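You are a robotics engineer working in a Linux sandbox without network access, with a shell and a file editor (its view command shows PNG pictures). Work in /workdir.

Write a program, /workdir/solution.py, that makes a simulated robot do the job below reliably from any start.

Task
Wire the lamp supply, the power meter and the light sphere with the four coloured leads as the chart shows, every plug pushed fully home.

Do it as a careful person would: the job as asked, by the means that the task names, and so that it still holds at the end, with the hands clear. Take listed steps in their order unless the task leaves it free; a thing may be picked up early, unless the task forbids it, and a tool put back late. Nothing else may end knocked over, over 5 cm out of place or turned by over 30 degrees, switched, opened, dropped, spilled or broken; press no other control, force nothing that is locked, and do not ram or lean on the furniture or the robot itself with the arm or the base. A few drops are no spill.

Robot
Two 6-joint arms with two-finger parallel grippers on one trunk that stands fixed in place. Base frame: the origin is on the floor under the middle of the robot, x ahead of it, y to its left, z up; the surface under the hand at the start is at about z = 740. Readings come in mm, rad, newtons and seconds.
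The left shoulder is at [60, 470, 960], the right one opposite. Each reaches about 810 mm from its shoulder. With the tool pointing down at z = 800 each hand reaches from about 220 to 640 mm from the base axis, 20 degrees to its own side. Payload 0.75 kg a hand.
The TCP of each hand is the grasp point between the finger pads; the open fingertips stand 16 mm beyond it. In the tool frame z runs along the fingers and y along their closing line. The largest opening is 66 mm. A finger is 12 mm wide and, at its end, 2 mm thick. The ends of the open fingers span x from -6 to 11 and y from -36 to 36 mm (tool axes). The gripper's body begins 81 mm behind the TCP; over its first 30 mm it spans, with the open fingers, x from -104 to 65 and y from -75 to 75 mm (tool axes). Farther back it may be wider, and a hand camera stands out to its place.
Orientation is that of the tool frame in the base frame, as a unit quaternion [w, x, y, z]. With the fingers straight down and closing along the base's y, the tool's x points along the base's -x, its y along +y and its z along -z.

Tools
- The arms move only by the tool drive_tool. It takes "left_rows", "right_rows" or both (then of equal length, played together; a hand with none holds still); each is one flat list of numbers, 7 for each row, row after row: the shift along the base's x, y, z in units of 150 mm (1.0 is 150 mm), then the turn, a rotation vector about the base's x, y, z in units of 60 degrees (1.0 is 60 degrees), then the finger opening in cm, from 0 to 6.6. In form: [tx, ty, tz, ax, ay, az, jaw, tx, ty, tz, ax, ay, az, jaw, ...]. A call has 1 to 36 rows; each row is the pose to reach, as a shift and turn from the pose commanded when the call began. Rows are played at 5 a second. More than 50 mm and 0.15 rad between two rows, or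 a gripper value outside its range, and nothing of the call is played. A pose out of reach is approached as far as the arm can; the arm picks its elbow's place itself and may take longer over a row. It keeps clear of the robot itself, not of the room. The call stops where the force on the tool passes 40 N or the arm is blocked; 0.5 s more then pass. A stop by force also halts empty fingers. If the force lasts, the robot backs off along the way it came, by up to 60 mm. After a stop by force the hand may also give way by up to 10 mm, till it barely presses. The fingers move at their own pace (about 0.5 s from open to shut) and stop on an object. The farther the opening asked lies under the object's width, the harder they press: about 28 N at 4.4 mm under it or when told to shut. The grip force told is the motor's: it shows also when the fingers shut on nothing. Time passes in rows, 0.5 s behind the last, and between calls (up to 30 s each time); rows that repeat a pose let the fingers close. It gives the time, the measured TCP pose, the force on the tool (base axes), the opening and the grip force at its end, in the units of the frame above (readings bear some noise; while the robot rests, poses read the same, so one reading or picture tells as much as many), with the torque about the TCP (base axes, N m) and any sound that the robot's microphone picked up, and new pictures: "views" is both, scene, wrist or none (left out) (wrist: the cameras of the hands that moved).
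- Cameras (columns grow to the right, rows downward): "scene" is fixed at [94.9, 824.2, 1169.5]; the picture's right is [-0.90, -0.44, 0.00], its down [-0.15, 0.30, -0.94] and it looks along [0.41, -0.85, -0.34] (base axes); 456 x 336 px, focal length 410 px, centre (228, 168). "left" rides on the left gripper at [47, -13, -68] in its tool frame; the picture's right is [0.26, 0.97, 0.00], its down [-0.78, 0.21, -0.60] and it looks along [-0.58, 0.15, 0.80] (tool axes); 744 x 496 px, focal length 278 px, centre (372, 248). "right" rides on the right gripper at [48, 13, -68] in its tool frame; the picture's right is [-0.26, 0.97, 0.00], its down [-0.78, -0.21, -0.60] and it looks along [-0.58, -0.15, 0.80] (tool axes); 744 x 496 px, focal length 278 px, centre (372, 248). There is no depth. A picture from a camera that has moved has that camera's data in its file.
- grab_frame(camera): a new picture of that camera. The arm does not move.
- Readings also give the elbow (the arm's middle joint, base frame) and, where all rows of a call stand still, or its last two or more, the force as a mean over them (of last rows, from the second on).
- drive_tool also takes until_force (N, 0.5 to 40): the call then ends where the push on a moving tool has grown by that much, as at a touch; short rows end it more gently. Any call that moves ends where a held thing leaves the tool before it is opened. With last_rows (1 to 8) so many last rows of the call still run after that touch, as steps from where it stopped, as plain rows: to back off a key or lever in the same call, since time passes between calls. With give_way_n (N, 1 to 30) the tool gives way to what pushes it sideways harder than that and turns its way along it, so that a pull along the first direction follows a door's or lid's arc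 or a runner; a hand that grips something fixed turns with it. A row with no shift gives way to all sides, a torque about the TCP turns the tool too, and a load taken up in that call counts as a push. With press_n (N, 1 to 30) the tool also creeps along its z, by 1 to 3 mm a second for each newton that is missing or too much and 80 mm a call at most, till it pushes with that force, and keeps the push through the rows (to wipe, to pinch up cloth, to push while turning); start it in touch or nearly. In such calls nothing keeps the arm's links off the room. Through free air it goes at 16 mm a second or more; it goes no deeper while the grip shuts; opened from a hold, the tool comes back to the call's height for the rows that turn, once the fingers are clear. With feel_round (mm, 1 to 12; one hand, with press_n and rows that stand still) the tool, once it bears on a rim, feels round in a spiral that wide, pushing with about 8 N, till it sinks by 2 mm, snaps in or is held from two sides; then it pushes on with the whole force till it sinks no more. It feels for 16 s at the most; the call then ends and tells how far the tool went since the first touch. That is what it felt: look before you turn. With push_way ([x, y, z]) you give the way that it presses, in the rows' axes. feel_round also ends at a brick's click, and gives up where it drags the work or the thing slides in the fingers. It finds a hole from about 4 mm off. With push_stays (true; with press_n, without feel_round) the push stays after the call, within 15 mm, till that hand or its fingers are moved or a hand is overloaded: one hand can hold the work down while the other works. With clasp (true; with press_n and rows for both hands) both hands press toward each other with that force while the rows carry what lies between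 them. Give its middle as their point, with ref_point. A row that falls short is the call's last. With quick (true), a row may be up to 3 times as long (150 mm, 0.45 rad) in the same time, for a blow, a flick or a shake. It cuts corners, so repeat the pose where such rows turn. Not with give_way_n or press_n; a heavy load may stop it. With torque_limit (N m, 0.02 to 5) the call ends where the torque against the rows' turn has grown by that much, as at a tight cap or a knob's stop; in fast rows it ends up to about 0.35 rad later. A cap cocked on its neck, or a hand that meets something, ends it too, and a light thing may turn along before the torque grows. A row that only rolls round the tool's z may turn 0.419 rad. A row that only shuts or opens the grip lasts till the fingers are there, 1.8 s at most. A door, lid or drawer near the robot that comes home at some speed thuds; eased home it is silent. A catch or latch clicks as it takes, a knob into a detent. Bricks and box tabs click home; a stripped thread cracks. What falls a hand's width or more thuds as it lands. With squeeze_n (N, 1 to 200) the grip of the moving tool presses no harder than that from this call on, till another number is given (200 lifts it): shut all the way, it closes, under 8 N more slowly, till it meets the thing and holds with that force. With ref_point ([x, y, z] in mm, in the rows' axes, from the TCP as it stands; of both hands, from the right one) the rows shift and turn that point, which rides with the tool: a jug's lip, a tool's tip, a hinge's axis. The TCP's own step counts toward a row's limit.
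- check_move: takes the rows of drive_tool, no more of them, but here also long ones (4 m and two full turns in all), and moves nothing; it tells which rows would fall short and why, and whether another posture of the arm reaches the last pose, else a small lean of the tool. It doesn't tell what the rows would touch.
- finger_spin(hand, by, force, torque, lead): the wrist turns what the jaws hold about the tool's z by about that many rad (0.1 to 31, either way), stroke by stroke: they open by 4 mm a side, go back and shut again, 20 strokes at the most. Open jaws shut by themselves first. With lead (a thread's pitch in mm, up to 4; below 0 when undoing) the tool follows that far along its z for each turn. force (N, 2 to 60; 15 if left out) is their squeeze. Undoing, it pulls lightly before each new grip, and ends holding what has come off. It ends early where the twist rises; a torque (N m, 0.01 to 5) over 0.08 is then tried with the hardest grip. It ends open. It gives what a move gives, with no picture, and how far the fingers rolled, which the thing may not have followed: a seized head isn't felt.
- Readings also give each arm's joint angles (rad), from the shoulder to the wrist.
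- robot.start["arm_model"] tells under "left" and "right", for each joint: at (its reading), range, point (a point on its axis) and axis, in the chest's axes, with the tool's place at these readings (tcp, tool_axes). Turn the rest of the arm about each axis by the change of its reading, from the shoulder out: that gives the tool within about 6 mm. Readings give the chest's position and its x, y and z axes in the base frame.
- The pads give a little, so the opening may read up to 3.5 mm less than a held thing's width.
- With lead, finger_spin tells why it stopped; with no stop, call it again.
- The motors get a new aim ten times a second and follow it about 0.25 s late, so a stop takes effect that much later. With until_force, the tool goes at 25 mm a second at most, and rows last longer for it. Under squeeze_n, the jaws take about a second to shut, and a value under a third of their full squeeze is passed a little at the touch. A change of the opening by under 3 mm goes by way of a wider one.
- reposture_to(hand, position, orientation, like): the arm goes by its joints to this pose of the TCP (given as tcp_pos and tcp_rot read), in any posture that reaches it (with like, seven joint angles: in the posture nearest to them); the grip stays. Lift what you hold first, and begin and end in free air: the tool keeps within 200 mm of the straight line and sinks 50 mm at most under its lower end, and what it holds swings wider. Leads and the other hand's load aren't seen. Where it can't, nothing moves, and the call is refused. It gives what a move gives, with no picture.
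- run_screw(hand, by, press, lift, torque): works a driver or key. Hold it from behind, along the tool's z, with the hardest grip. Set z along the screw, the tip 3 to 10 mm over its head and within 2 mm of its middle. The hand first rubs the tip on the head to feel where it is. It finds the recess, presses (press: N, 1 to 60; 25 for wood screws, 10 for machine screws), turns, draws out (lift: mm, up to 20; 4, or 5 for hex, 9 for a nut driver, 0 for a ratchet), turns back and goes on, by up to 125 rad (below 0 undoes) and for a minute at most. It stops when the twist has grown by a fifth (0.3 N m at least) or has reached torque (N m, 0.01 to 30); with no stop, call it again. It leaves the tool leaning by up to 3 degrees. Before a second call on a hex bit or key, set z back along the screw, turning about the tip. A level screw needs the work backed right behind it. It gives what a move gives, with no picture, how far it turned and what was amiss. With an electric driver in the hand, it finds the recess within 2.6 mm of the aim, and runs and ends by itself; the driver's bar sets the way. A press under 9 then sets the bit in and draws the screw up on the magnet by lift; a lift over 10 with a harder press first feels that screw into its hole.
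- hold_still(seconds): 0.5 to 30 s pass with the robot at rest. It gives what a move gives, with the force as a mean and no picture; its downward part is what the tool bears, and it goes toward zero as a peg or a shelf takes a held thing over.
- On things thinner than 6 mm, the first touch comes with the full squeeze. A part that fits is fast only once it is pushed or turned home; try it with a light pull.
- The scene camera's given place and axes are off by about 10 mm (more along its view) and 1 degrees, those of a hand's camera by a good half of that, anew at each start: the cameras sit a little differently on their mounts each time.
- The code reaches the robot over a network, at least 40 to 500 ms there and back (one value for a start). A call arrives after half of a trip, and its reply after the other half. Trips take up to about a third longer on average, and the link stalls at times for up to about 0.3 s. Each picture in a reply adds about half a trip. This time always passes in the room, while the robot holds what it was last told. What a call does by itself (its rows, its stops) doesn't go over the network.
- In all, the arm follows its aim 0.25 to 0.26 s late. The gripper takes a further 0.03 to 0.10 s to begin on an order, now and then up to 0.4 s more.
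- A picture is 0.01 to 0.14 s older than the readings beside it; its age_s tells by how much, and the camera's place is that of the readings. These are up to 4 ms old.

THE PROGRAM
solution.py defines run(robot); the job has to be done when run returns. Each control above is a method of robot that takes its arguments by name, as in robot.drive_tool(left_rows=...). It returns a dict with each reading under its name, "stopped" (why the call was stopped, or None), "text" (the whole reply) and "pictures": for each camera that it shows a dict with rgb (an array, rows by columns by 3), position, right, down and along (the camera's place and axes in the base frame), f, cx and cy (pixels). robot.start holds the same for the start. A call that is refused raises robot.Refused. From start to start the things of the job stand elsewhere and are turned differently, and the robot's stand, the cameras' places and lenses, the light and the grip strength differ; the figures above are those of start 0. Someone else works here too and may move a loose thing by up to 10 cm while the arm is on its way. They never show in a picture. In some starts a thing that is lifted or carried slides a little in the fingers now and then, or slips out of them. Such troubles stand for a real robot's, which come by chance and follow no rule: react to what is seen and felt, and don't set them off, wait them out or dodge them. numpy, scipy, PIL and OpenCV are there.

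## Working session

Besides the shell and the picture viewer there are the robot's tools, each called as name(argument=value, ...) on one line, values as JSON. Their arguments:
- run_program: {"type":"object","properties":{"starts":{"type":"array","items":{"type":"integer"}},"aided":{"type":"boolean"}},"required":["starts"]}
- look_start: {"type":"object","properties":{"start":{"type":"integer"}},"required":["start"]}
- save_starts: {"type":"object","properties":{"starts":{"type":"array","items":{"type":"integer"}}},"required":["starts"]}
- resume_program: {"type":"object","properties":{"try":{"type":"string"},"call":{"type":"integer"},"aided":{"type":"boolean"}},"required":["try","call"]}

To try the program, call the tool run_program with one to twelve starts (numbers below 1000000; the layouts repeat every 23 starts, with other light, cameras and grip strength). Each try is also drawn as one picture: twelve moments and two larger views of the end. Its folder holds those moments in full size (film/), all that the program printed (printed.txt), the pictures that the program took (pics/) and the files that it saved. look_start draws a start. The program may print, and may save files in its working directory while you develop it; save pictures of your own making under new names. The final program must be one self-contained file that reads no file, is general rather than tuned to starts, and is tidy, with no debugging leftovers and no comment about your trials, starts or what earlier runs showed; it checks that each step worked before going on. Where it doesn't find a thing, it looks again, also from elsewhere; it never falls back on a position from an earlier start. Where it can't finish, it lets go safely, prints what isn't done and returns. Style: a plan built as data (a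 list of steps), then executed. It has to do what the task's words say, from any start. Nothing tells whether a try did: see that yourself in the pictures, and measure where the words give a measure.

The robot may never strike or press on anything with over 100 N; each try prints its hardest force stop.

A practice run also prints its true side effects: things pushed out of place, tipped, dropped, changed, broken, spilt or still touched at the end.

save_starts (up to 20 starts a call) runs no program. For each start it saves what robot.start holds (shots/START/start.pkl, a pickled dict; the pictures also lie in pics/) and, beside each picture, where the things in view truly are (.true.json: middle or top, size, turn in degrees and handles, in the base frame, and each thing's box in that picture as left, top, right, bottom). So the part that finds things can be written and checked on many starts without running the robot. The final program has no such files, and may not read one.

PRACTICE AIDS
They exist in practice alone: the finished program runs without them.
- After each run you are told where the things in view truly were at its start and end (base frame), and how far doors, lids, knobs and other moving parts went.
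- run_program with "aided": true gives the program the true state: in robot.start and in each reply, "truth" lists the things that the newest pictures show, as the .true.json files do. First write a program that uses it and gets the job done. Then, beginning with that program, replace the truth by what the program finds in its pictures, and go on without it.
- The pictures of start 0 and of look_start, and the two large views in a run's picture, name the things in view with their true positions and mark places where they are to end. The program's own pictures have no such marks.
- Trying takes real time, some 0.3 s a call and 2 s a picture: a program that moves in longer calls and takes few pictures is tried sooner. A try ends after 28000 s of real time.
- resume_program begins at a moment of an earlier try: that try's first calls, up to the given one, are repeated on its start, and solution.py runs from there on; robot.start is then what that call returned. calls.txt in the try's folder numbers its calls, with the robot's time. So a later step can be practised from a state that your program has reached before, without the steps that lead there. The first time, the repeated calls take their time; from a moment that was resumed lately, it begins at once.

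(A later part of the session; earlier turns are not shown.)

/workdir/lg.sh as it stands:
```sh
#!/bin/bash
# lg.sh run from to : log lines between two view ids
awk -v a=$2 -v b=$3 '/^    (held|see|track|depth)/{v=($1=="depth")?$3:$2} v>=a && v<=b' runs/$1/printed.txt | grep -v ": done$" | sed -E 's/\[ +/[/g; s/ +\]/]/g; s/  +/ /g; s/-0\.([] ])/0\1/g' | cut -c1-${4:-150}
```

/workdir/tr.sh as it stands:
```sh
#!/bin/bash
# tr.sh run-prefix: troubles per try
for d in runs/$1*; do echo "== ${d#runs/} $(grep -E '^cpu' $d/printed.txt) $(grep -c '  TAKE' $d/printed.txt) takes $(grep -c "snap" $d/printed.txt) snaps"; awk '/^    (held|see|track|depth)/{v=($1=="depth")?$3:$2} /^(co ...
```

View /workdir/tmp/m.png

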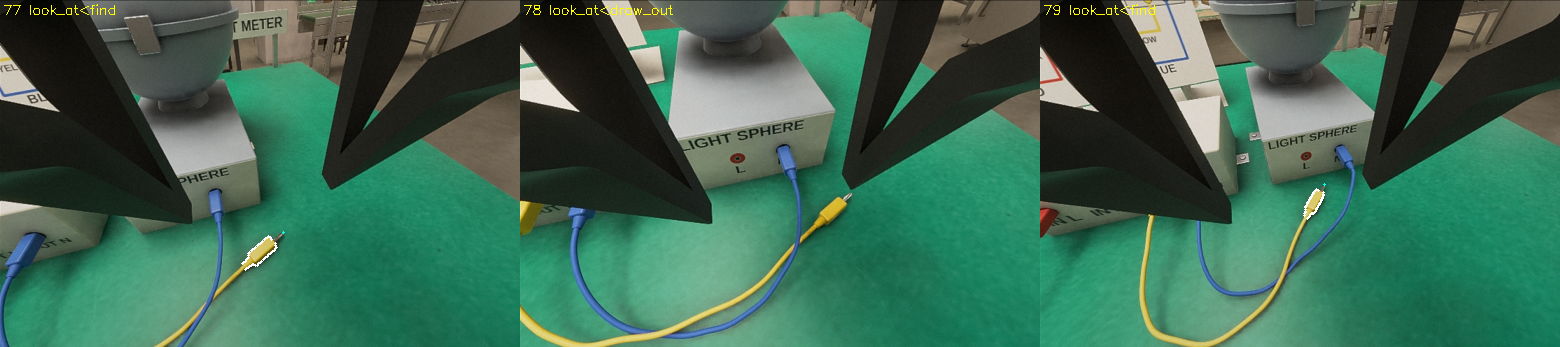

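run_program(starts=[138,141,143,145,147,148,150,151,153,154,159,152])

```text
start 138: the program ran to its end; ended at 467 s after 335 calls; force stops 0; side effects: none; picture: runs/014_start138/film.png
truly, at the start (base frame, mm): red lead middle [308.0, 88.0, 743.0]; red plug middle [412.0, 149.0, 746.0], turned -92.0 degrees; red plug middle [406.0, 19.0, 746.0], turned -92.0 degrees; black lead middle [406.0, 343.0, 743.0]; black plug middle [524.0, 363.0, 746.0], turned -113.0 degrees; black plug middle [473.0, 244.0, 746.0], turned -113.0 degrees; yellow lead middle [264.0, -194.0, 743.0]; yellow plug middle [356.0, -115.0, 747.0], turned -81.0 degrees; yellow plug middle [370.0, -246.0, 746.0], turned -82.0 degrees; blue lead middle [342.0, -139.0, 743.0]; blue plug middle [427.0, -54.0, 746.0], turned -78.0 degrees; blue plug middle [454.0, -182.0, 746.0], turned -78.0 degrees
truly, at the end (base frame, mm): red lead middle [401.0, 175.0, 768.0]; red plug middle [493.0, 265.0, 785.0], turned -90.0 degrees; red plug middle [492.0, 85.0, 785.0], turned -90.0 degrees; black lead middle [399.0, 125.0, 769.0]; black plug middle [492.0, 215.0, 785.0], turned -90.0 degrees; black plug middle [492.0, 35.0, 785.0], turned -90.0 degrees; yellow lead middle [404.0, -145.0, 769.0]; yellow plug middle [492.0, -36.0, 785.0], turned -89.0 degrees; yellow plug middle [492.0, -225.0, 785.0], turned -90.0 degrees; blue lead middle [403.0, -169.0, 769.0]; blue plug middle [492.0, -85.0, 785.0], turned -90.0 degrees; blue plug middle [492.0, -275.0, 785.0], turned -90.0 degrees

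start 141: the program ran to its end; ended at 435 s after 299 calls; force stops 0; side effects: none; picture: runs/014_start141/film.png
truly, at the start (base frame, mm): red lead middle [309.0, 56.0, 744.0]; red plug middle [413.0, 117.0, 746.0], turned -93.0 degrees; red plug middle [407.0, -13.0, 747.0], turned -92.0 degrees; black lead middle [342.0, 267.0, 743.0]; black plug middle [408.0, 368.0, 746.0], turned -66.0 degrees; black plug middle [461.0, 249.0, 746.0], turned -66.0 degrees; yellow lead middle [351.0, -269.0, 743.0]; yellow plug middle [458.0, -215.0, 746.0], turned -96.0 degrees; yellow plug middle [445.0, -345.0, 746.0], turned -96.0 degrees; blue lead middle [373.0, -37.0, 743.0]; blue plug middle [459.0, 45.0, 746.0], turned -79.0 degrees; blue plug middle [484.0, -82.0, 746.0], turned -79.0 degrees
truly, at the end (base frame, mm): red lead middle [402.0, 220.0, 765.0]; red plug middle [493.0, 315.0, 785.0], turned -90.0 degrees; red plug middle [492.0, 135.0, 785.0], turned -90.0 degrees; black lead middle [401.0, 182.0, 768.0]; black plug middle [492.0, 265.0, 785.0], turned -90.0 degrees; black plug middle [492.0, 85.0, 785.0], turned -90.0 degrees; yellow lead middle [402.0, -89.0, 769.0]; yellow plug middle [492.0, 15.0, 785.0], turned -89.0 degrees; yellow plug middle [492.0, -175.0, 785.0], turned -90.0 degrees; blue lead middle [404.0, -119.0, 767.0]; blue plug middle [492.0, -35.0, 785.0], turned -90.0 degrees; blue plug middle [492.0, -225.0, 785.0], turned -90.0 degrees

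start 143: the program ran to its end; ended at 496 s after 330 calls; force stops 0; side effects: none; picture: runs/014_start143/film.png
truly, at the start (base frame, mm): red lead middle [306.0, 118.0, 743.0]; red plug middle [418.0, 161.0, 746.0], turned -102.0 degrees; red plug middle [391.0, 34.0, 746.0], turned -102.0 degrees; black lead middle [305.0, 316.0, 743.0]; black plug middle [423.0, 338.0, 746.0], turned -112.0 degrees; black plug middle [374.0, 218.0, 746.0], turned -112.0 degrees; yellow lead middle [290.0, -231.0, 744.0]; yellow plug middle [409.0, -230.0, 746.0], turned -123.0 degrees; yellow plug middle [339.0, -340.0, 746.0], turned -123.0 degrees; blue lead middle [282.0, -149.0, 744.0]; blue plug middle [342.0, -45.0, 746.0], turned -62.0 degrees; blue plug middle [403.0, -159.0, 747.0], turned -65.0 degrees
truly, at the end (base frame, mm): red lead middle [349.0, 176.0, 770.0]; red plug middle [443.0, 265.0, 785.0], turned -90.0 degrees; red plug middle [442.0, 85.0, 785.0], turned -90.0 degrees; black lead middle [349.0, 124.0, 768.0]; black plug middle [442.0, 215.0, 785.0], turned -90.0 degrees; black plug middle [442.0, 35.0, 785.0], turned -90.0 degrees; yellow lead middle [350.0, -130.0, 770.0]; yellow plug middle [442.0, -35.0, 785.0], turned -90.0 degrees; yellow plug middle [442.0, -225.0, 785.0], turned -91.0 degrees; blue lead middle [351.0, -180.0, 769.0]; blue plug middle [442.0, -85.0, 785.0], turned -90.0 degrees; blue plug middle [442.0, -275.0, 785.0], turned -90.0 degrees

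start 145: the program ran to its end; ended at 617 s after 398 calls; force stops 1, the hardest at 40 N; side effects: none; picture: runs/014_start145/film.png
truly, at the start (base frame, mm): red lead middle [383.0, 136.0, 745.0]; red plug middle [479.0, 194.0, 746.0], turned -92.0 degrees; red plug middle [475.0, 64.0, 746.0], turned -92.0 degrees; black lead middle [240.0, 221.0, 741.0]; black plug middle [342.0, 285.0, 746.0], turned -91.0 degrees; black plug middle [339.0, 155.0, 746.0], turned -91.0 degrees; yellow lead middle [345.0, -284.0, 743.0]; yellow plug middle [431.0, -200.0, 746.0], turned -78.0 degrees; yellow plug middle [457.0, -328.0, 746.0], turned -78.0 degrees; blue lead middle [325.0, 48.0, 743.0]; blue plug middle [425.0, 114.0, 746.0], turned -89.0 degrees; blue plug middle [427.0, -16.0, 746.0], turned -89.0 degrees
truly, at the end (base frame, mm): red lead middle [405.0, 226.0, 772.0]; red plug middle [492.0, 315.0, 785.0], turned -90.0 degrees; red plug middle [492.0, 135.0, 785.0], turned -90.0 degrees; black lead middle [399.0, 178.0, 773.0]; black plug middle [492.0, 265.0, 785.0], turned -90.0 degrees; black plug middle [492.0, 85.0, 785.0], turned -90.0 degrees; yellow lead middle [401.0, -80.0, 769.0]; yellow plug middle [492.0, 15.0, 785.0], turned -90.0 degrees; yellow plug middle [492.0, -175.0, 785.0], turned -90.0 degrees; blue lead middle [401.0, -130.0, 770.0]; blue plug middle [492.0, -35.0, 785.0], turned -91.0 degrees; blue plug middle [493.0, -225.0, 785.0], turned -90.0 degrees

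start 147: the program ran to its end; ended at 488 s after 303 calls; force stops 0; side effects: none; picture: runs/014_start147/film.png
truly, at the start (base frame, mm): red lead middle [343.0, 184.0, 743.0]; red plug middle [463.0, 194.0, 746.0], turned -118.0 degrees; red plug middle [401.0, 79.0, 746.0], turned -119.0 degrees; black lead middle [341.0, 408.0, 743.0]; black plug middle [460.0, 419.0, 746.0], turned -118.0 degrees; black plug middle [400.0, 304.0, 746.0], turned -118.0 degrees; yellow lead middle [334.0, -277.0, 743.0]; yellow plug middle [372.0, -163.0, 746.0], turned -51.0 degrees; yellow plug middle [454.0, -264.0, 746.0], turned -51.0 degrees; blue lead middle [301.0, 55.0, 744.0]; blue plug middle [398.0, 129.0, 747.0], turned -84.0 degrees; blue plug middle [404.0, -3.0, 746.0], turned -86.0 degrees
truly, at the end (base frame, mm): red lead middle [400.0, 222.0, 765.0]; red plug middle [492.0, 315.0, 785.0], turned -90.0 degrees; red plug middle [492.0, 135.0, 785.0], turned -90.0 degrees; black lead middle [400.0, 176.0, 766.0]; black plug middle [492.0, 265.0, 785.0], turned -90.0 degrees; black plug middle [492.0, 85.0, 785.0], turned -90.0 degrees; yellow lead middle [402.0, -84.0, 766.0]; yellow plug middle [492.0, 15.0, 785.0], turned -90.0 degrees; yellow plug middle [492.0, -175.0, 785.0], turned -90.0 degrees; blue lead middle [404.0, -128.0, 761.0]; blue plug middle [492.0, -35.0, 785.0], turned -90.0 degrees; blue plug middle [492.0, -225.0, 785.0], turned -90.0 degrees

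start 148: the program ran to its end; ended at 416 s after 293 calls; force stops 0; side effects: none; picture: runs/014_start148/film.png
truly, at the start (base frame, mm): red lead middle [293.0, 100.0, 743.0]; red plug middle [400.0, 154.0, 746.0], turned -96.0 degrees; red plug middle [387.0, 25.0, 746.0], turned -96.0 degrees; black lead middle [293.0, 250.0, 743.0]; black plug middle [367.0, 344.0, 746.0], turned -71.0 degrees; black plug middle [409.0, 221.0, 746.0], turned -71.0 degrees; yellow lead middle [357.0, -205.0, 743.0]; yellow plug middle [439.0, -117.0, 746.0], turned -76.0 degrees; yellow plug middle [470.0, -243.0, 746.0], turned -76.0 degrees; blue lead middle [325.0, -71.0, 744.0]; blue plug middle [440.0, -35.0, 746.0], turned -106.0 degrees; blue plug middle [401.0, -170.0, 747.0], turned -112.0 degrees
truly, at the end (base frame, mm): red lead middle [399.0, 175.0, 768.0]; red plug middle [493.0, 265.0, 785.0], turned -90.0 degrees; red plug middle [492.0, 85.0, 785.0], turned -90.0 degrees; black lead middle [399.0, 125.0, 770.0]; black plug middle [492.0, 215.0, 785.0], turned -90.0 degrees; black plug middle [492.0, 35.0, 785.0], turned -90.0 degrees; yellow lead middle [402.0, -138.0, 766.0]; yellow plug middle [492.0, -35.0, 785.0], turned -90.0 degrees; yellow plug middle [492.0, -225.0, 785.0], turned -90.0 degrees; blue lead middle [414.0, -153.0, 775.0]; blue plug middle [492.0, -85.0, 785.0], turned -91.0 degrees; blue plug middle [492.0, -275.0, 785.0], turned -91.0 degrees

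start 150: the program ran to its end; ended at 493 s after 339 calls; force stops 0; side effects: none; picture: runs/014_start150/film.png
truly, at the start (base frame, mm): red lead middle [259.0, 80.0, 743.0]; red plug middle [345.0, 164.0, 746.0], turned -78.0 degrees; red plug middle [371.0, 37.0, 746.0], turned -78.0 degrees; black lead middle [256.0, 311.0, 743.0]; black plug middle [359.0, 372.0, 746.0], turned -93.0 degrees; black plug middle [354.0, 242.0, 746.0], turned -93.0 degrees; yellow lead middle [294.0, -136.0, 743.0]; yellow plug middle [410.0, -107.0, 746.0], turned -108.0 degrees; yellow plug middle [369.0, -231.0, 746.0], turned -110.0 degrees; blue lead middle [286.0, -145.0, 744.0]; blue plug middle [349.0, -52.0, 746.0], turned -72.0 degrees; blue plug middle [414.0, -178.0, 746.0], turned -77.0 degrees
truly, at the end (base frame, mm): red lead middle [350.0, 174.0, 767.0]; red plug middle [442.0, 265.0, 785.0], turned -90.0 degrees; red plug middle [442.0, 85.0, 785.0], turned -90.0 degrees; black lead middle [349.0, 125.0, 770.0]; black plug middle [442.0, 215.0, 785.0], turned -90.0 degrees; black plug middle [443.0, 35.0, 785.0], turned -90.0 degrees; yellow lead middle [352.0, -133.0, 766.0]; yellow plug middle [442.0, -35.0, 785.0], turned -90.0 degrees; yellow plug middle [442.0, -225.0, 785.0], turned -90.0 degrees; blue lead middle [354.0, -182.0, 764.0]; blue plug middle [442.0, -85.0, 785.0], turned -90.0 degrees; blue plug middle [442.0, -275.0, 785.0], turned -90.0 degrees

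start 151: the program ran to its end; ended at 664 s after 427 calls; force stops 2, the hardest at 40 N; side effects: none; picture: runs/014_start151/film.png
truly, at the start (base frame, mm): red lead middle [314.0, 62.0, 742.0]; red plug middle [420.0, 120.0, 746.0], turned -94.0 degrees; red plug middle [410.0, -10.0, 747.0], turned -94.0 degrees; black lead middle [319.0, 304.0, 742.0]; black plug middle [414.0, 378.0, 746.0], turned -85.0 degrees; black plug middle [425.0, 248.0, 746.0], turned -85.0 degrees; yellow lead middle [396.0, -291.0, 743.0]; yellow plug middle [466.0, -194.0, 746.0], turned -68.0 degrees; yellow plug middle [513.0, -314.0, 746.0], turned -68.0 degrees; blue lead middle [412.0, 30.0, 743.0]; blue plug middle [510.0, 99.0, 746.0], turned -87.0 degrees; blue plug middle [516.0, -31.0, 746.0], turned -87.0 degrees
truly, at the end (base frame, mm): red lead middle [449.0, 223.0, 768.0]; red plug middle [542.0, 315.0, 785.0], turned -90.0 degrees; red plug middle [542.0, 135.0, 785.0], turned -90.0 degrees; black lead middle [449.0, 175.0, 770.0]; black plug middle [542.0, 265.0, 785.0], turned -89.0 degrees; black plug middle [542.0, 85.0, 785.0], turned -90.0 degrees; yellow lead middle [452.0, -88.0, 767.0]; yellow plug middle [541.0, 15.0, 785.0], turned -90.0 degrees; yellow plug middle [542.0, -175.0, 785.0], turned -90.0 degrees; blue lead middle [451.0, -131.0, 766.0]; blue plug middle [542.0, -35.0, 785.0], turned -90.0 degrees

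start 153: the program ran to its end; ended at 494 s after 329 calls; force stops 0; side effects: none; picture: runs/014_start153/film.png
truly, at the start (base frame, mm): red lead middle [267.0, -5.0, 743.0]; red plug middle [360.0, 71.0, 746.0], turned -84.0 degrees; red plug middle [375.0, -59.0, 747.0], turned -85.0 degrees; black lead middle [245.0, 264.0, 741.0]; black plug middle [357.0, 309.0, 746.0], turned -101.0 degrees; black plug middle [332.0, 181.0, 746.0], turned -101.0 degrees; yellow lead middle [270.0, -309.0, 742.0]; yellow plug middle [349.0, -219.0, 746.0], turned -74.0 degrees; yellow plug middle [384.0, -344.0, 746.0], turned -74.0 degrees; blue lead middle [351.0, -47.0, 743.0]; blue plug middle [463.0, -3.0, 746.0], turned -101.0 degrees; blue plug middle [438.0, -131.0, 746.0], turned -101.0 degrees
truly, at the end (base frame, mm): red lead middle [399.0, 175.0, 768.0]; red plug middle [493.0, 265.0, 785.0], turned -90.0 degrees; red plug middle [492.0, 85.0, 785.0], turned -90.0 degrees; black lead middle [398.0, 125.0, 770.0]; black plug middle [492.0, 215.0, 785.0], turned -89.0 degrees; black plug middle [492.0, 35.0, 785.0], turned -90.0 degrees; yellow lead middle [403.0, -142.0, 771.0]; yellow plug middle [492.0, -35.0, 785.0], turned -90.0 degrees; yellow plug middle [492.0, -225.0, 785.0], turned -90.0 degrees; blue lead middle [403.0, -169.0, 768.0]; blue plug middle [492.0, -85.0, 785.0], turned -90.0 degrees; blue plug middle [492.0, -275.0, 785.0], turned -90.0 degrees

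start 154: the program ran to its end; ended at 695 s after 481 calls; force stops 0; side effects: none; picture: runs/014_start154/film.png
truly, at the start (base frame, mm): red lead middle [240.0, 59.0, 744.0]; red plug middle [326.0, 152.0, 746.0], turned -68.0 degrees; red plug middle [349.0, 19.0, 748.0], turned -75.0 degrees; black lead middle [346.0, 370.0, 743.0]; black plug middle [464.0, 388.0, 746.0], turned -114.0 degrees; black plug middle [410.0, 269.0, 746.0], turned -114.0 degrees; yellow lead middle [250.0, -271.0, 743.0]; yellow plug middle [349.0, -205.0, 746.0], turned -89.0 degrees; yellow plug middle [351.0, -335.0, 746.0], turned -89.0 degrees; blue lead middle [289.0, -36.0, 743.0]; blue plug middle [410.0, -32.0, 746.0], turned -120.0 degrees; blue plug middle [342.0, -143.0, 746.0], turned -121.0 degrees
truly, at the end (base frame, mm): red lead middle [351.0, 170.0, 764.0]; red plug middle [443.0, 265.0, 785.0], turned -90.0 degrees; red plug middle [443.0, 85.0, 785.0], turned -90.0 degrees; black lead middle [348.0, 124.0, 771.0]; black plug middle [442.0, 215.0, 785.0], turned -90.0 degrees; black plug middle [442.0, 35.0, 785.0], turned -90.0 degrees; yellow lead middle [350.0, -130.0, 770.0]; yellow plug middle [442.0, -35.0, 785.0], turned -90.0 degrees; yellow plug middle [442.0, -225.0, 785.0], turned -91.0 degrees; blue lead middle [352.0, -177.0, 766.0]; blue plug middle [442.0, -85.0, 785.0], turned -90.0 degrees; blue plug middle [442.0, -275.0, 785.0], turned -91.0 degrees

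start 159: the program ran to its end; ended at 582 s after 355 calls; force stops 0; side effects: none; picture: runs/014_start159/film.png
truly, at the start (base frame, mm): red lead middle [345.0, 16.0, 743.0]; red plug middle [450.0, 73.0, 746.0], turned -94.0 degrees; red plug middle [440.0, -56.0, 746.0], turned -94.0 degrees; black lead middle [308.0, 213.0, 743.0]; black plug middle [413.0, 271.0, 746.0], turned -94.0 degrees; black plug middle [404.0, 141.0, 746.0], turned -94.0 degrees; yellow lead middle [233.0, -163.0, 740.0]; yellow plug middle [340.0, -109.0, 746.0], turned -96.0 degrees; yellow plug middle [326.0, -238.0, 746.0], turned -96.0 degrees; blue lead middle [265.0, 42.0, 742.0]; blue plug middle [368.0, 103.0, 746.0], turned -92.0 degrees; blue plug middle [364.0, -27.0, 747.0], turned -93.0 degrees
truly, at the end (base frame, mm): red lead middle [399.0, 183.0, 770.0]; red plug middle [492.0, 265.0, 785.0], turned -90.0 degrees; red plug middle [492.0, 85.0, 785.0], turned -90.0 degrees; black lead middle [415.0, 128.0, 772.0]; black plug middle [492.0, 215.0, 785.0], turned -90.0 degrees; black plug middle [492.0, 35.0, 785.0], turned -90.0 degrees; yellow lead middle [400.0, -130.0, 771.0]; yellow plug middle [492.0, -35.0, 785.0], turned -90.0 degrees; yellow plug middle [492.0, -225.0, 785.0], turned -90.0 degrees; blue lead middle [401.0, -180.0, 769.0]; blue plug middle [492.0, -85.0, 785.0], turned -90.0 degrees; blue plug middle [492.0, -275.0, 785.0], turned -90.0 degrees

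start 152: the program ran to its end; ended at 753 s after 435 calls; force stops 1, the hardest at 40 N; side effects: none; picture: runs/014_start152/film.png
truly, at the start (base frame, mm): red lead middle [280.0, -4.0, 743.0]; red plug middle [393.0, 37.0, 746.0], turned -103.0 degrees; red plug middle [364.0, -90.0, 747.0], turned -103.0 degrees; black lead middle [300.0, 304.0, 743.0]; black plug middle [417.0, 333.0, 746.0], turned -109.0 degrees; black plug middle [374.0, 210.0, 746.0], turned -109.0 degrees; yellow lead middle [372.0, -361.0, 743.0]; yellow plug middle [428.0, -256.0, 746.0], turned -61.0 degrees; yellow plug middle [492.0, -369.0, 746.0], turned -61.0 degrees; blue lead middle [351.0, -118.0, 743.0]; blue plug middle [421.0, -21.0, 746.0], turned -69.0 degrees; blue plug middle [468.0, -142.0, 746.0], turned -69.0 degrees
truly, at the end (base frame, mm): red lead middle [352.0, 172.0, 761.0]; red plug middle [442.0, 265.0, 785.0], turned -90.0 degrees; red plug middle [442.0, 85.0, 785.0], turned -90.0 degrees; black lead middle [361.0, 119.0, 765.0]; black plug middle [442.0, 215.0, 785.0], turned -90.0 degrees; black plug middle [442.0, 35.0, 785.0], turned 83.0 degrees; yellow lead middle [352.0, -138.0, 769.0]; yellow plug middle [442.0, -35.0, 785.0], turned -90.0 degrees; yellow plug middle [442.0, -225.0, 785.0], turned -90.0 degrees; blue lead middle [353.0, -169.0, 768.0]; blue plug middle [442.0, -85.0, 785.0], turned -90.0 degrees; blue plug middle [442.0, -275.0, 785.0], turned -90.0 degrees
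```

```bash
cd /workdir; ./tr.sh 014 | grep -v DRAWN | cut -c1-200; grep -L "All eight" runs/014*/printed.txt
```

```text
== 014_start138 cpu 35 calls 335 views 133 10 takes 8 snaps
  v40 connect meter OUT N: another lead lies over the blue plug
  v40   DRAW_OUT 5
  v109 connect supply L: another lead lies over the red plug
  v109   DRAW_OUT 0
== 014_start141 cpu 30 calls 299 views 126 8 takes 8 snaps
== 014_start143 cpu 36 calls 330 views 130 9 takes 8 snaps
  v38 connect meter IN N: another lead lies over the black plug
  v38   DRAW_OUT 3
  v59 connect supply N: the black plug lies where no hand can take it
  v59   DRAW_OUT 1
== 014_start145 cpu 48 calls 398 views 156 11 takes 8 snaps
  v29 connect supply N: another lead hangs over the black plug
  v29   DRAW_OUT 1
  v32 connect supply N: the left hand cannot get near [-215.  236.  102.]
  v38 connect supply N: another lead hangs over the black plug
  v38   DRAW_OUT 1
  v41       !call 114 stopped in row 1 (left hand): the force on the tool passed its limit at 40 N (th 
  v104 connect sphere N: another lead lies over the blue plug
  v104   DRAW_OUT 7
== 014_start147 cpu 32 calls 303 views 121 9 takes 8 snaps
  v34 connect meter OUT L: another lead lies over the yellow plug
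  v34   DRAW_OUT 4
== 014_start148 cpu 28 calls 293 views 124 8 takes 8 snaps
== 014_start150 cpu 41 calls 339 views 135 11 takes 8 snaps
  v50 connect meter OUT L: another lead lies over the yellow plug
  v50   DRAW_OUT 4
  v96 connect supply L: another lead lies over the red plug
  v96   DRAW_OUT 0
  v113 connect supply N: the black plug is not where it was
== 014_start151 cpu 49 calls 427 views 164 11 takes 8 snaps
  v50       !call 119 stopped in row 4 (right hand): the force on the tool passed its limit at 40 N (t 
  v84 connect meter OUT N: another lead lies over the blue plug
  v84   DRAW_OUT 5
  v89 connect meter OUT N: another lead lies over the blue plug
  v89   DRAW_OUT 5
  v106       !call 273 stopped in row 2 (right hand): the force on the tool passed its limit at 40 N (t 
  v111   PUSH_HOME 5
  v115 connect meter OUT N: the plug in meter OUT N does not go fully home
== 014_start152 cpu 54 calls 435 views 170 12 takes 8 snaps
  v43 connect meter IN N: another lead lies over the black plug
  v43   DRAW_OUT 3
  v50 connect meter IN N: another lead lies over the black plug
  v50   DRAW_OUT 3
  v65 connect meter IN N: the black plug sits badly in the fingers
  v91       !call 234 stopped in row 1 (left hand): the force on the tool passed its limit at 40 N (th 
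  v91 connect supply N: the fingers did not close on the black plug
  v146 connect sphere N: the blue plug lies where no hand can take it
  v146   DRAW_OUT 7
== 014_start153 cpu 34 calls 329 views 136 10 takes 8 snaps
  v17 connect meter IN N: the black plug sits badly in the fingers
  v77 connect meter OUT N: the blue plug sits badly in the fingers
== 014_start154 cpu 55 calls 481 views 175 14 takes 8 snaps
  v19 connect meter IN L: the red plug sits badly in the fingers
  v48 connect supply L: another lead lies over the red plug
  v48   DRAW_OUT 0
  v55 connect supply L: another lead hangs over the red plug
  v55   DRAW_OUT 0
  v58       !call 157  {'left hand out of reach, approached as fa': "row 12 (row 12: the arm would meet the robot's 
  v58       !call 158  {'left hand out of reach, approached as fa': "row 9 (row 9: the arm would meet the robot's bo
  v58       !call 159  {'left hand out of reach, approached as fa': "row 6 (row 6: the arm would meet the robot's bo
  v58       !call 160  {'left hand out of reach, approached as fa': "row 1 (row 1: the arm would meet the robot's bo
  v58       !call 161  {'left hand out of reach, approached as fa': "row 1 (row 1: the arm would meet the robot's bo
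  v58       !call 163  {'left hand out of reach, approached as fa': "row 1 (row 1: the arm would meet the robot's bo
  v58 connect supply L: the fingers did not close on the red cable
  v58   DRAW_OUT 0
  v60       !call 171  {'left hand out of reach, approached as fa': "row 12 (row 12: the arm would meet the robot's 
  v60       !call 172  {'left hand out of reach, approached as fa': "row 7 (row 7: the arm would meet the robot's bo
  v60       !call 173  {'left hand out of reach, approached as fa': "row 1 (row 1: the arm would meet the robot's bo
  v60       !call 174  {'left hand out of reach, approached as fa': "row 1 (row 1: the arm would meet the robot's bo
  v60       !call 175  {'left hand out of reach, approached as fa': "row 1 (row 1: the arm would meet the robot's bo
  v60       !call 177  {'left hand out of reach, approached as fa': "row 1 (row 1: the arm would meet the robot's bo
  v60 connect supply L: the fingers did not close on the red cable
  v60   DRAW_OUT 0
  v62       !call 185  {'left hand out of reach, approached as fa': "row 13 (row 13: the arm would meet the robot's 
  v62       !call 186  {'left hand out of reach, approached as fa': "row 7 (row 7: the arm would meet the robot's bo
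  v62       !call 187  {'left hand out of reach, approached as fa': "row 5 (row 5: the arm would meet the robot's bo
  v62       !call 188  {'left hand out of reach, approached as fa': "row 1 (row 1: the arm would meet the robot's bo
  v62       !call 189  {'left hand out of reach, approached as fa': "row 1 (row 1: the arm would meet the robot's bo
  v62       !call 191  {'left hand out of reach, approached as fa': "row 1 (row 1: the arm would meet the robot's bo
  v62 connect supply L: the fingers did not close on the red cable
  v64 connect supply N: the black plug is not where it was
  v72 connect supply N: the black plug sits badly in the fingers
  v124 connect sphere N: another lead lies over the blue plug
  v124   DRAW_OUT 7
  v139 inspect supply L: the left hand cannot get near [-44. 279. 114.]
  v150   DRAW_OUT 0
== 014_start159 cpu 47 calls 355 views 142 11 takes 8 snaps
  v37 connect sphere N: the blue plug is not where it was
  v45 connect sphere N: the blue plug sits badly in the fingers
  v73 connect meter IN N: another lead lies over the black plug
  v73   DRAW_OUT 3
```

```bash
cd /workdir; ./lg.sh 014_start145 27 43 170; echo; echo 151; ./lg.sh 014_start151 47 54 170;  grep "depth [47]" runs/014_start151/printed.txt; ./lg.sh 014_start151 103 116 170; echo; echo 152; ./lg.sh 014_start152 87 92 170
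```

```text
 track 27 (-166,235,6.3 y-1 u1 r1)
 down err [-0.2 0. 0.4] tips 1.5 F [-4.5 3.4 6.8]
 track 28 False
 down err [0.2 -0.2 1.7] tips 1.4 F [-5.7 3.7 11.3]
 track 29 (-169,236,6.8 y1 u2 r10)
 over 30 [12.4 0. 0.]
 over 31 [36.9 0. 0.]
connect supply N: another lead hangs over the black plug
 LAY (-169,236,6.6 y1 u-0 r0) call 73
 DRAW_OUT 1
 see 32 look_ black(-169,105,6.7 y-1 u1 r-0)(-170,237,6.7 y0 u0 r-2) blue(-84,65,6.7 y-1 u2 r-2)
connect supply N: the left hand cannot get near [-215. 236. 102.]
 TAKE 1 black (-170,237,6.7 y0 u0 r-2) left tilt 23 roll 10 yaw 0.0 cost 1.1 call 82
 see 34 hover black(-170,237,6.4 y1 u-0 r3)
 down err [-2.6 2.7 -0.8] tips 11.2 F [-3. 2.8 3.]
 track 35 (-169,237,6.0 y0 u0 r1)
 down err [2.6 -2.5 1.3] tips 2.5 F [-2.5 1.6 2.6]
 track 36 False
 down err [1.6 -1.4 2.6] tips 1.5 F [-3.6 3.4 5.9]
 track 37 (-173,240,8.0 y2 u3 r2)
 down err [0.9 -1.6 3.3] tips 1.6 F [-5.5 4.5 9.7]
 track 38 (-174,239,8.9 y2 u2 r-0)
 over 39 [18.6 0. 0.]
 over 40 [43.1 0. 0.]
connect supply N: another lead hangs over the black plug
 LAY (-174,239,7.5 y2 u-0 r0) call 97
 DRAW_OUT 1
 see 41 look_ black(-169,105,6.7 y-1 u0 r0)(-169,239,6.8 y3 u-0 r-1) blue(-83,65,6.6 y-2 u2 r-2)
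 down err [-0.9 -0.8 -4.4] tips 7.0 F [1. -0.8 4.]
 down err [-0.5 1.1 -4.8] tips 1.0 F [-0.3 0.4 5.9]
 down err [-0.3 0.9 -4.9] tips 1.3 F [-1.4 1.3 7.2]
 !call 114 stopped in row 1 (left hand): the force on the tool passed its limit at 40 N (th 
 grip 2.3 tips [-201.4 234.3 1.1] [-8.9 6.6 32.2]
 DRAWN (-215,178,7.0 y78 u-0 r0)
 see 43 look_ black(-207,178,6.6 y47 u0 r2)(-165,97,6.8 y37 u0 r-2) blue(-84,66,6.6 y-2 u2 r-1)
 TAKE 1 black (-207,178,6.6 y47 u0 r2) left tilt 23 roll 0 yaw 0.0 cost 0.6 call 119

151
 held 47 m1.00 slip [-0.3 0.1 0.2 -0.2 0.4] pads [-2.7 -0.2 0.] up -0.9 tip [-4.4 -32.9 42.7]
 hole [-33.5 42.9] TIP [-4.2 0.6 -0.2]
 held 48 m1.00 slip [-0.3 0. 0.4 -0.2 0.3] pads [-2.5 -0.3 -0.2] up -1.5 tip [-0.5 -31.7 42.5]
 hole [-33.4 42.9] TIP [-0.3 1.9 -0.4]
 held 49 m1.00 slip [-0.2 0. 0.2 -0.1 0.3] pads [-2.5 -0.3 -0.2] up -0.7 tip [1.2 -33.6 43.4]
 hole [-33.6 42.9] TIP [1.3 0.1 0.5]
 push [5.5 0. 0.] 2 went [5. -0.1 0.8] F [-12. -11.2 2.5]
 held 50 m1.00 slip [-0.3 0. 0.3 -0.3 0.6] pads [-2.3 -0.3 -0.5] up -1.5 tip [6.4 -33.5 43.2]
 !call 118 {'heard': 'snap'}
 push [11.4 -0.1 -0.7] 10 went [8.1 0.6 1.] F [-29.6 -18.5 7.4]
 !call 119 stopped in row 4 (right hand): the force on the tool passed its limit at 40 N (t 
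 push [1. -0.5 -1.4] 2 went [0 0.2 -0.9] F [-31.2 -18. 10.3]
 depth 4 54 15.5
    depth 4 54 15.5
    depth 7 81 17.4
    depth 4 160 16.7
    depth 7 163 18.1
 held 103 m1.00 slip [-1. -0.1 0.9 0.1 -2.3] pads [-3. -0.3 -7.] up 1.9 tip [3.7 -83.1 44.]
 held 104 m1.00 slip [0.1 0.1 0.1 -0.2 -0.2] pads [-3.1 -0.3 -7.1] up 0.5 tip [2.4 -83.5 43.5]
 hole [-83.9 43.6] TIP [2.4 0.3 -0.3]
 push [5.1 0. 0.] 2 went [2.9 0.2 0.8] F [-14.9 -13.5 2.9]
 held 105 m1.00 slip [-0.2 0.1 0.2 -0.1 0.1] pads [-2.9 -0.3 -7.3] up 0.1 tip [5.6 -83.2 43.7]
 push [12.3 -0.5 0.] 10 went [5.4 1.7 -1.1] F [-32.9 -19.9 6.4]
 held 106 m1.00 slip [-0.4 -0.3 0.2 -0.2 -3.8] pads [-3.1 -0.1 -7.2] up 3.1 tip [11.2 -83. 43.9]
 !call 273 stopped in row 2 (right hand): the force on the tool passed its limit at 40 N (t 
 push [1. -1.4 1.] 3 went [-0.4 -0.3 -0.1] F [-0.1 -0.5 2.3]
 held 107 m1.00 slip [-0.1 0 0. -0.1 -0.6] pads [-3. -0.1 -7.2] up 3.5 tip [11.4 -83.5 43.6]
 depth 5 111 11.8
 PUSH_HOME 5
 down err [-1.9 -1.7 -11.6] tips 32.8 F [-7.6 -9.2 3.3]
 down err [-1.2 -1.8 -11.6] tips 30.2 F [-7.9 -9.9 2.6]
 down err [-0.8 -1.9 -9.9] tips 37.4 F [-6.7 -6.9 1.9]
 down err [-1.1 -1.6 -10.5] tips 35.3 F [-5.4 -5.8 3.1]
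 grip 6.6 tips [-47.9 -83.8 35.6] [-7. -7.5 3.]
 push [8.2 0. 0.] 3 went [0.3 2.9 -2.3] F [-19.5 -17.9 6.]
 push [1. 0. 0.] 8 went [0.1 0.4 0.1] F [-27.7 -16.8 4.7]
 push [1. 0. 0.] 5 went [0.3 0.9 -0.1] F [-33.2 -18.8 5.2]
 depth 5 115 12.0
 down err [-0.6 1.1 -1.8] tips 42.2 F [-6.6 -8.2 3.4]
 down err [-1.5 0.4 -2.5] tips 35.3 F [-7.4 -9.7 3.2]
 grip 11.9 tips [-26.9 -84.4 35.5] [-7.1 -8.4 3.]
connect meter OUT N: the plug in meter OUT N does not go fully home
 LAY (-70,-85,6.5 y0 u-0 r0) call 308
 see 116 look_ red(-80,-12,6.7 y-64 u-1 r-7) blue(-68,-84,6.5 y33 u-0 r4)
 TAKE 5 blue (-68,-84,6.5 y33 u-0 r4) right tilt 23 roll 0 yaw 0.0 cost 1.2 call 315

152
 see 87 hover black(-49,303,7.9 y50 u-1 r-5)
 down err [-1.5 0.4 1.1] tips 14.3 F [-5.4 1.8 3.5]
 track 88 (-50,302,7.8 y51 u-2 r1)
 down err [-1.8 -1. 3.4] tips 3.6 F [-10.8 3.9 14.7]
 track 89 (-49,302,8.1 y52 u-1 r0)
 down err [-1.5 0.1 5.8] tips 3.6 F [-18.8 9. 28.7]
 track 90 (-48,301,7.6 y50 u-4 r1)
 down err [0.6 -3.1 7.4] tips 3.4 F [-14.1 6.1 24.5]
 track 91 (-46,297,7.8 y49 u-3 r5)
 !call 234 stopped in row 1 (left hand): the force on the tool passed its limit at 40 N (th 
connect supply N: the fingers did not close on the black plug
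 LAY (-175,265,6.5 y0 u-0 r0) call 234
 see 92 look_ black(-171,261,6.7 y27 u0 r11)
 TAKE 1 black (-171,261,6.7 y27 u0 r11) left tilt 23 roll 0 yaw 0.0 cost 0.4 call 241
```

```bash
cd /workdir && grep -h -B2 "sits badly" runs/01[34]*/printed.txt | grep -E "held|ENTER" | sed -E 's/\[ +/[/g; s/  +/ /g' | cut -c1-140; ./lg.sh 014_start154 46 62 150 | grep -v "out of reach" | head -60; ./lg.sh 014_start154 137 156 150 | head -40
```

```text
 held 98 m0.85 slip [-1.5 0.3 -0.1 -0. -4.6] pads [-1.8 -0.2 1.5] up 6.1 tip [-7.7 -210.3 46.8]
 held 68 m0.68 slip [1.9 0. -6.5 0.2 -21.9] pads [-2. 0.2 8.3] up 21.0 tip [-20.2 34.8 44.8]
 held 104 m1.00 slip [-0.5 0.2 -1.2 -1. -30.4] pads [-0.2 -0.1 3.3] up 29.3 tip [-19.1 -26. 54.5]
 ENTER 3 left [1.4 0. ] call 170
 held 65 m1.00 slip [-1.3 0.1 3.2 -0.7 1.6] pads [-9.8 -0.2 6. ] up 19.6 tip [-188.2 307.6 51.8]
 ENTER 3 left [1. 0.] call 38
 held 17 m1.00 slip [10.1 0.3 -4.4 -0.8 -2.9] pads [-13.2 -0.5 7.4] up 4.8 tip [-158.9 183.3 45.2]
 ENTER 5 right [0.6 0. ] call 184
 held 77 m0.93 slip [-0.2 0. -0.3 -2.2 0.2] pads [-1.4 -0.2 5.2] up -0.9 tip [-35.4 -3.3 34.2]
 ENTER 2 left [1.1 0. ] call 42
 held 19 m1.00 slip [0. 0.1 -1.4 1.2 -11.6] pads [3.1 -0.1 2. ] up 9.5 tip [-102.3 27.8 42.6]
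 held 72 m0.83 slip [-0.8 -0.3 -2.2 0.9 -28.3] pads [-1.3 0.1 6.3] up 27.5 tip [-16.5 207.8 56.1]
 ENTER 7 right [inf -16.] call 108
 held 45 m1.00 slip [-3.1 -0.2 3.4 0.1 6.6] pads [11.4 -0. -0.6] up -8.2 tip [-105.9 81. 31.2]
 see 46 look_ red(-126,151,6.5 y7 u-0 r-4) blue(-49,-30,6.5 y-31 u-0 r-0)
 TAKE 0 red (-126,151,6.5 y7 u-0 r-4) left tilt 23 roll 0 yaw 0.0 cost 0.6 call 112
 see 47 hover red(-126,151,6.8 y7 u1 r2)
 down err [-0.8 3.6 0.8] tips 14.3 F [0.8 0.9 3.7]
 track 48 (-126,151,6.9 y7 u0 r2)
connect supply L: another lead lies over the red plug
 DRAW_OUT 0
 see 49 look_ red(-126,151,7.3 y7 u0 r-0) blue(-48,-30,6.5 y-30 u-0 r1)
 down err [-0.7 4.1 0.5] tips 12.0 F [0.3 -1. 4.3]
 down err [-1. -1.9 2.3] tips 3.3 F [-2. 3.6 2.2]
 down err [-2. 3. 1.7] tips 0.7 F [-5.6 9.7 9.2]
 down err [-0.9 -0.7 2.] tips 1.8 F [-2.7 3.7 3.3]
 grip 2.9 tips [-185.9 131.9 2.] [-1.1 3.2 2.6]
 DRAWN (-183,154,7.0 y91 u-0 r0)
 see 51 look_ red(-147,142,6.9 y52 u1 r7) black(-75,265,6.7 y44 u1 r-2)
 TAKE 0 red (-147,142,6.9 y52 u1 r7) left tilt 23 roll 0 yaw 0.0 cost 0.6 call 134
 see 52 hover red(-148,141,6.7 y51 u0 r1)
 down err [-0.7 6.1 -5.] tips 8.3 F [-3.3 5.5 3.5]
 track 53 (-148,141,7.1 y51 u-1 r1)
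 down err [2.5 -2. 6.5] tips 13.4 F [-4.6 7.2 20.6]
 track 54 (-147,141,6.3 y51 u0 r-2)
 down err [2.5 0.4 -1.5] tips 2.0 F [-3.2 6.7 4.3]
 track 55 (-148,141,6.7 y50 u0 r0)
 over 56 [50.2 0. 0.]
 over 57 [31.8 0. 0.]
connect supply L: another lead hangs over the red plug
 LAY (-148,141,6.6 y50 u-0 r0) call 147
 DRAW_OUT 0
 see 58 look_ red(-151,134,7.0 y44 u-0 r1)
 down err [1.6 3.8 -2.2] tips 9.2 F [0.5 -0.5 3.5]
 down err [-2.5 0.3 7.7] tips 11.3 F [0.7 -2.2 2.8]
 down err [-6.8 -3. 13.6] tips 11.2 F [0.9 -1.9 2.9]
 down err [-11. -6.2 19.4] tips 11.0 F [0.3 -1.1 2.4]
 grip 0.0 tips [-202.9 76.4 10.5] [-0.1 -0.2 2.4]
connect supply L: the fingers did not close on the red cable
 DRAW_OUT 0
 see 60 look_ red(-151,134,6.8 y44 u0 r-2)
 down err [1.3 2.5 0.7] tips 12.1 F [0.4 -0.8 2.7]
 down err [1.8 5.4 9.7] tips 10.6 F [-0.1 1.6 3.]
 down err [2.2 8.4 15.6] tips 10.4 F [-0.8 1.8 2.]
 down err [2.6 11.4 21.5] tips 10.3 F [-0.1 1.4 2.5]
 grip 0.0 tips [-202. 76.3 9.6] [-2.1 6.1 2.1]
connect supply L: the fingers did not close on the red cable
 DRAW_OUT 0
 see 62 look_ red(-151,134,6.5 y44 u-0 r0)
 down err [-0.3 1.6 0] tips 11.4 F [0. -0.2 3.1]
 down err [-0.6 0.4 10.1] tips 11.6 F [-0.1 0.5 3.]
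 down err [-0.8 -0.7 15.9] tips 11.4 F [-1.1 1.3 3.6]
 down err [-1.1 -1.8 21.8] tips 11.3 F [-1.8 1.4 2.3]
 grip 0.0 tips [-202.5 71.6 10.] [-0.4 0.1 2.1]
connect supply L: the fingers did not close on the red cable
 TAKE 1 black (-75,265,6.7 y44 u1 r-2) left tilt 23 roll 0 yaw 0.0 cost 0.4 call 194
 held 137 m1.00 slip [0.3 0 -0.1 -0.1 -0.6] pads [-6.7 0.3 2.3] up 1.7 tip [3.4 -275.2 44.9]
 hole None TIP [3.2 -0.1 -0.2]
 push [4.3 0. 0.] 2 went [3.7 0. 1.3] F [-7.9 -3.6 4.1]
 held 138 m0.94 slip [0 0 0. -0.2 -0.2] pads [-6.5 0.3 2.2] up 1.4 tip [7.7 -275.6 45.2]
 !call 385 {'heard': 'snap'}
 push [10.3 0.3 0.5] 10 went [10.6 0.4 0.5] F [-15.2 -4.5 3.1]
 push [1. 0 0.1] 2 went [0.2 0.1 0.] F [-20.1 -6. 5.4]
 depth 7 139 17.7
inspect supply L: the left hand cannot get near [-44. 279. 114.]
 depth 1 143 17.7
 depth 2 144 17.2
 depth 3 145 17.1
 depth 4 146 17.1
 depth 5 147 17.7
 depth 6 148 16.5
 depth 7 149 17.4
 see 150 look_ red(-153,135,6.6 y35 u0 r-5)
ORDER [0] [1. 6. 3. 4. 8. 7. 9. 10.] 0(-153,135,6.6 y35 u0 r-5)
 DRAW_OUT 0
 down err [0.1 5.3 -4.8] tips 6.6 F [0. -0.3 3.1]
 down err [-2.4 4.8 -5.] tips 1.1 F [-0.4 -0.2 4.5]
 down err [-0.9 6.8 -5.] tips 1.2 F [-0.8 1.9 2.8]
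 down err [-2.5 4.8 -5.3] tips 1.0 F [-1.6 1.7 3.4]
 grip 1.8 tips [-185.7 106.7 1.1] [-3.6 5.8 15.6]
 DRAWN (-185,54,7.0 y85 u-0 r0)
 see 152 look_ red(-184,58,6.9 y83 u0 r8)
 TAKE 0 red (-184,58,6.9 y83 u0 r8) left tilt 23 roll 0 yaw 0.0 cost 0.6 call 430
 see 153 hover red(-185,57,7.1 y83 u-0 r1)
 down err [0.3 5.6 -3.1] tips 10.6 F [-2.1 5.6 3.2]
 track 154 (-185,56,7.6 y83 u-1 r3)
 down err [3.7 1.6 -1.4] tips 3.9 F [-2.6 8.1 3.5]
 track 155 (-185,59,6.2 y82 u2 r-7)
 down err [1.8 -0.3 -0.2] tips 2.6 F [-1.4 5.5 3.7]
 track 156 (-185,58,6.5 y83 u1 r1)
 GRIP 11.8 33.3
 ENTER 0 left [0.6 8.] call 441
```

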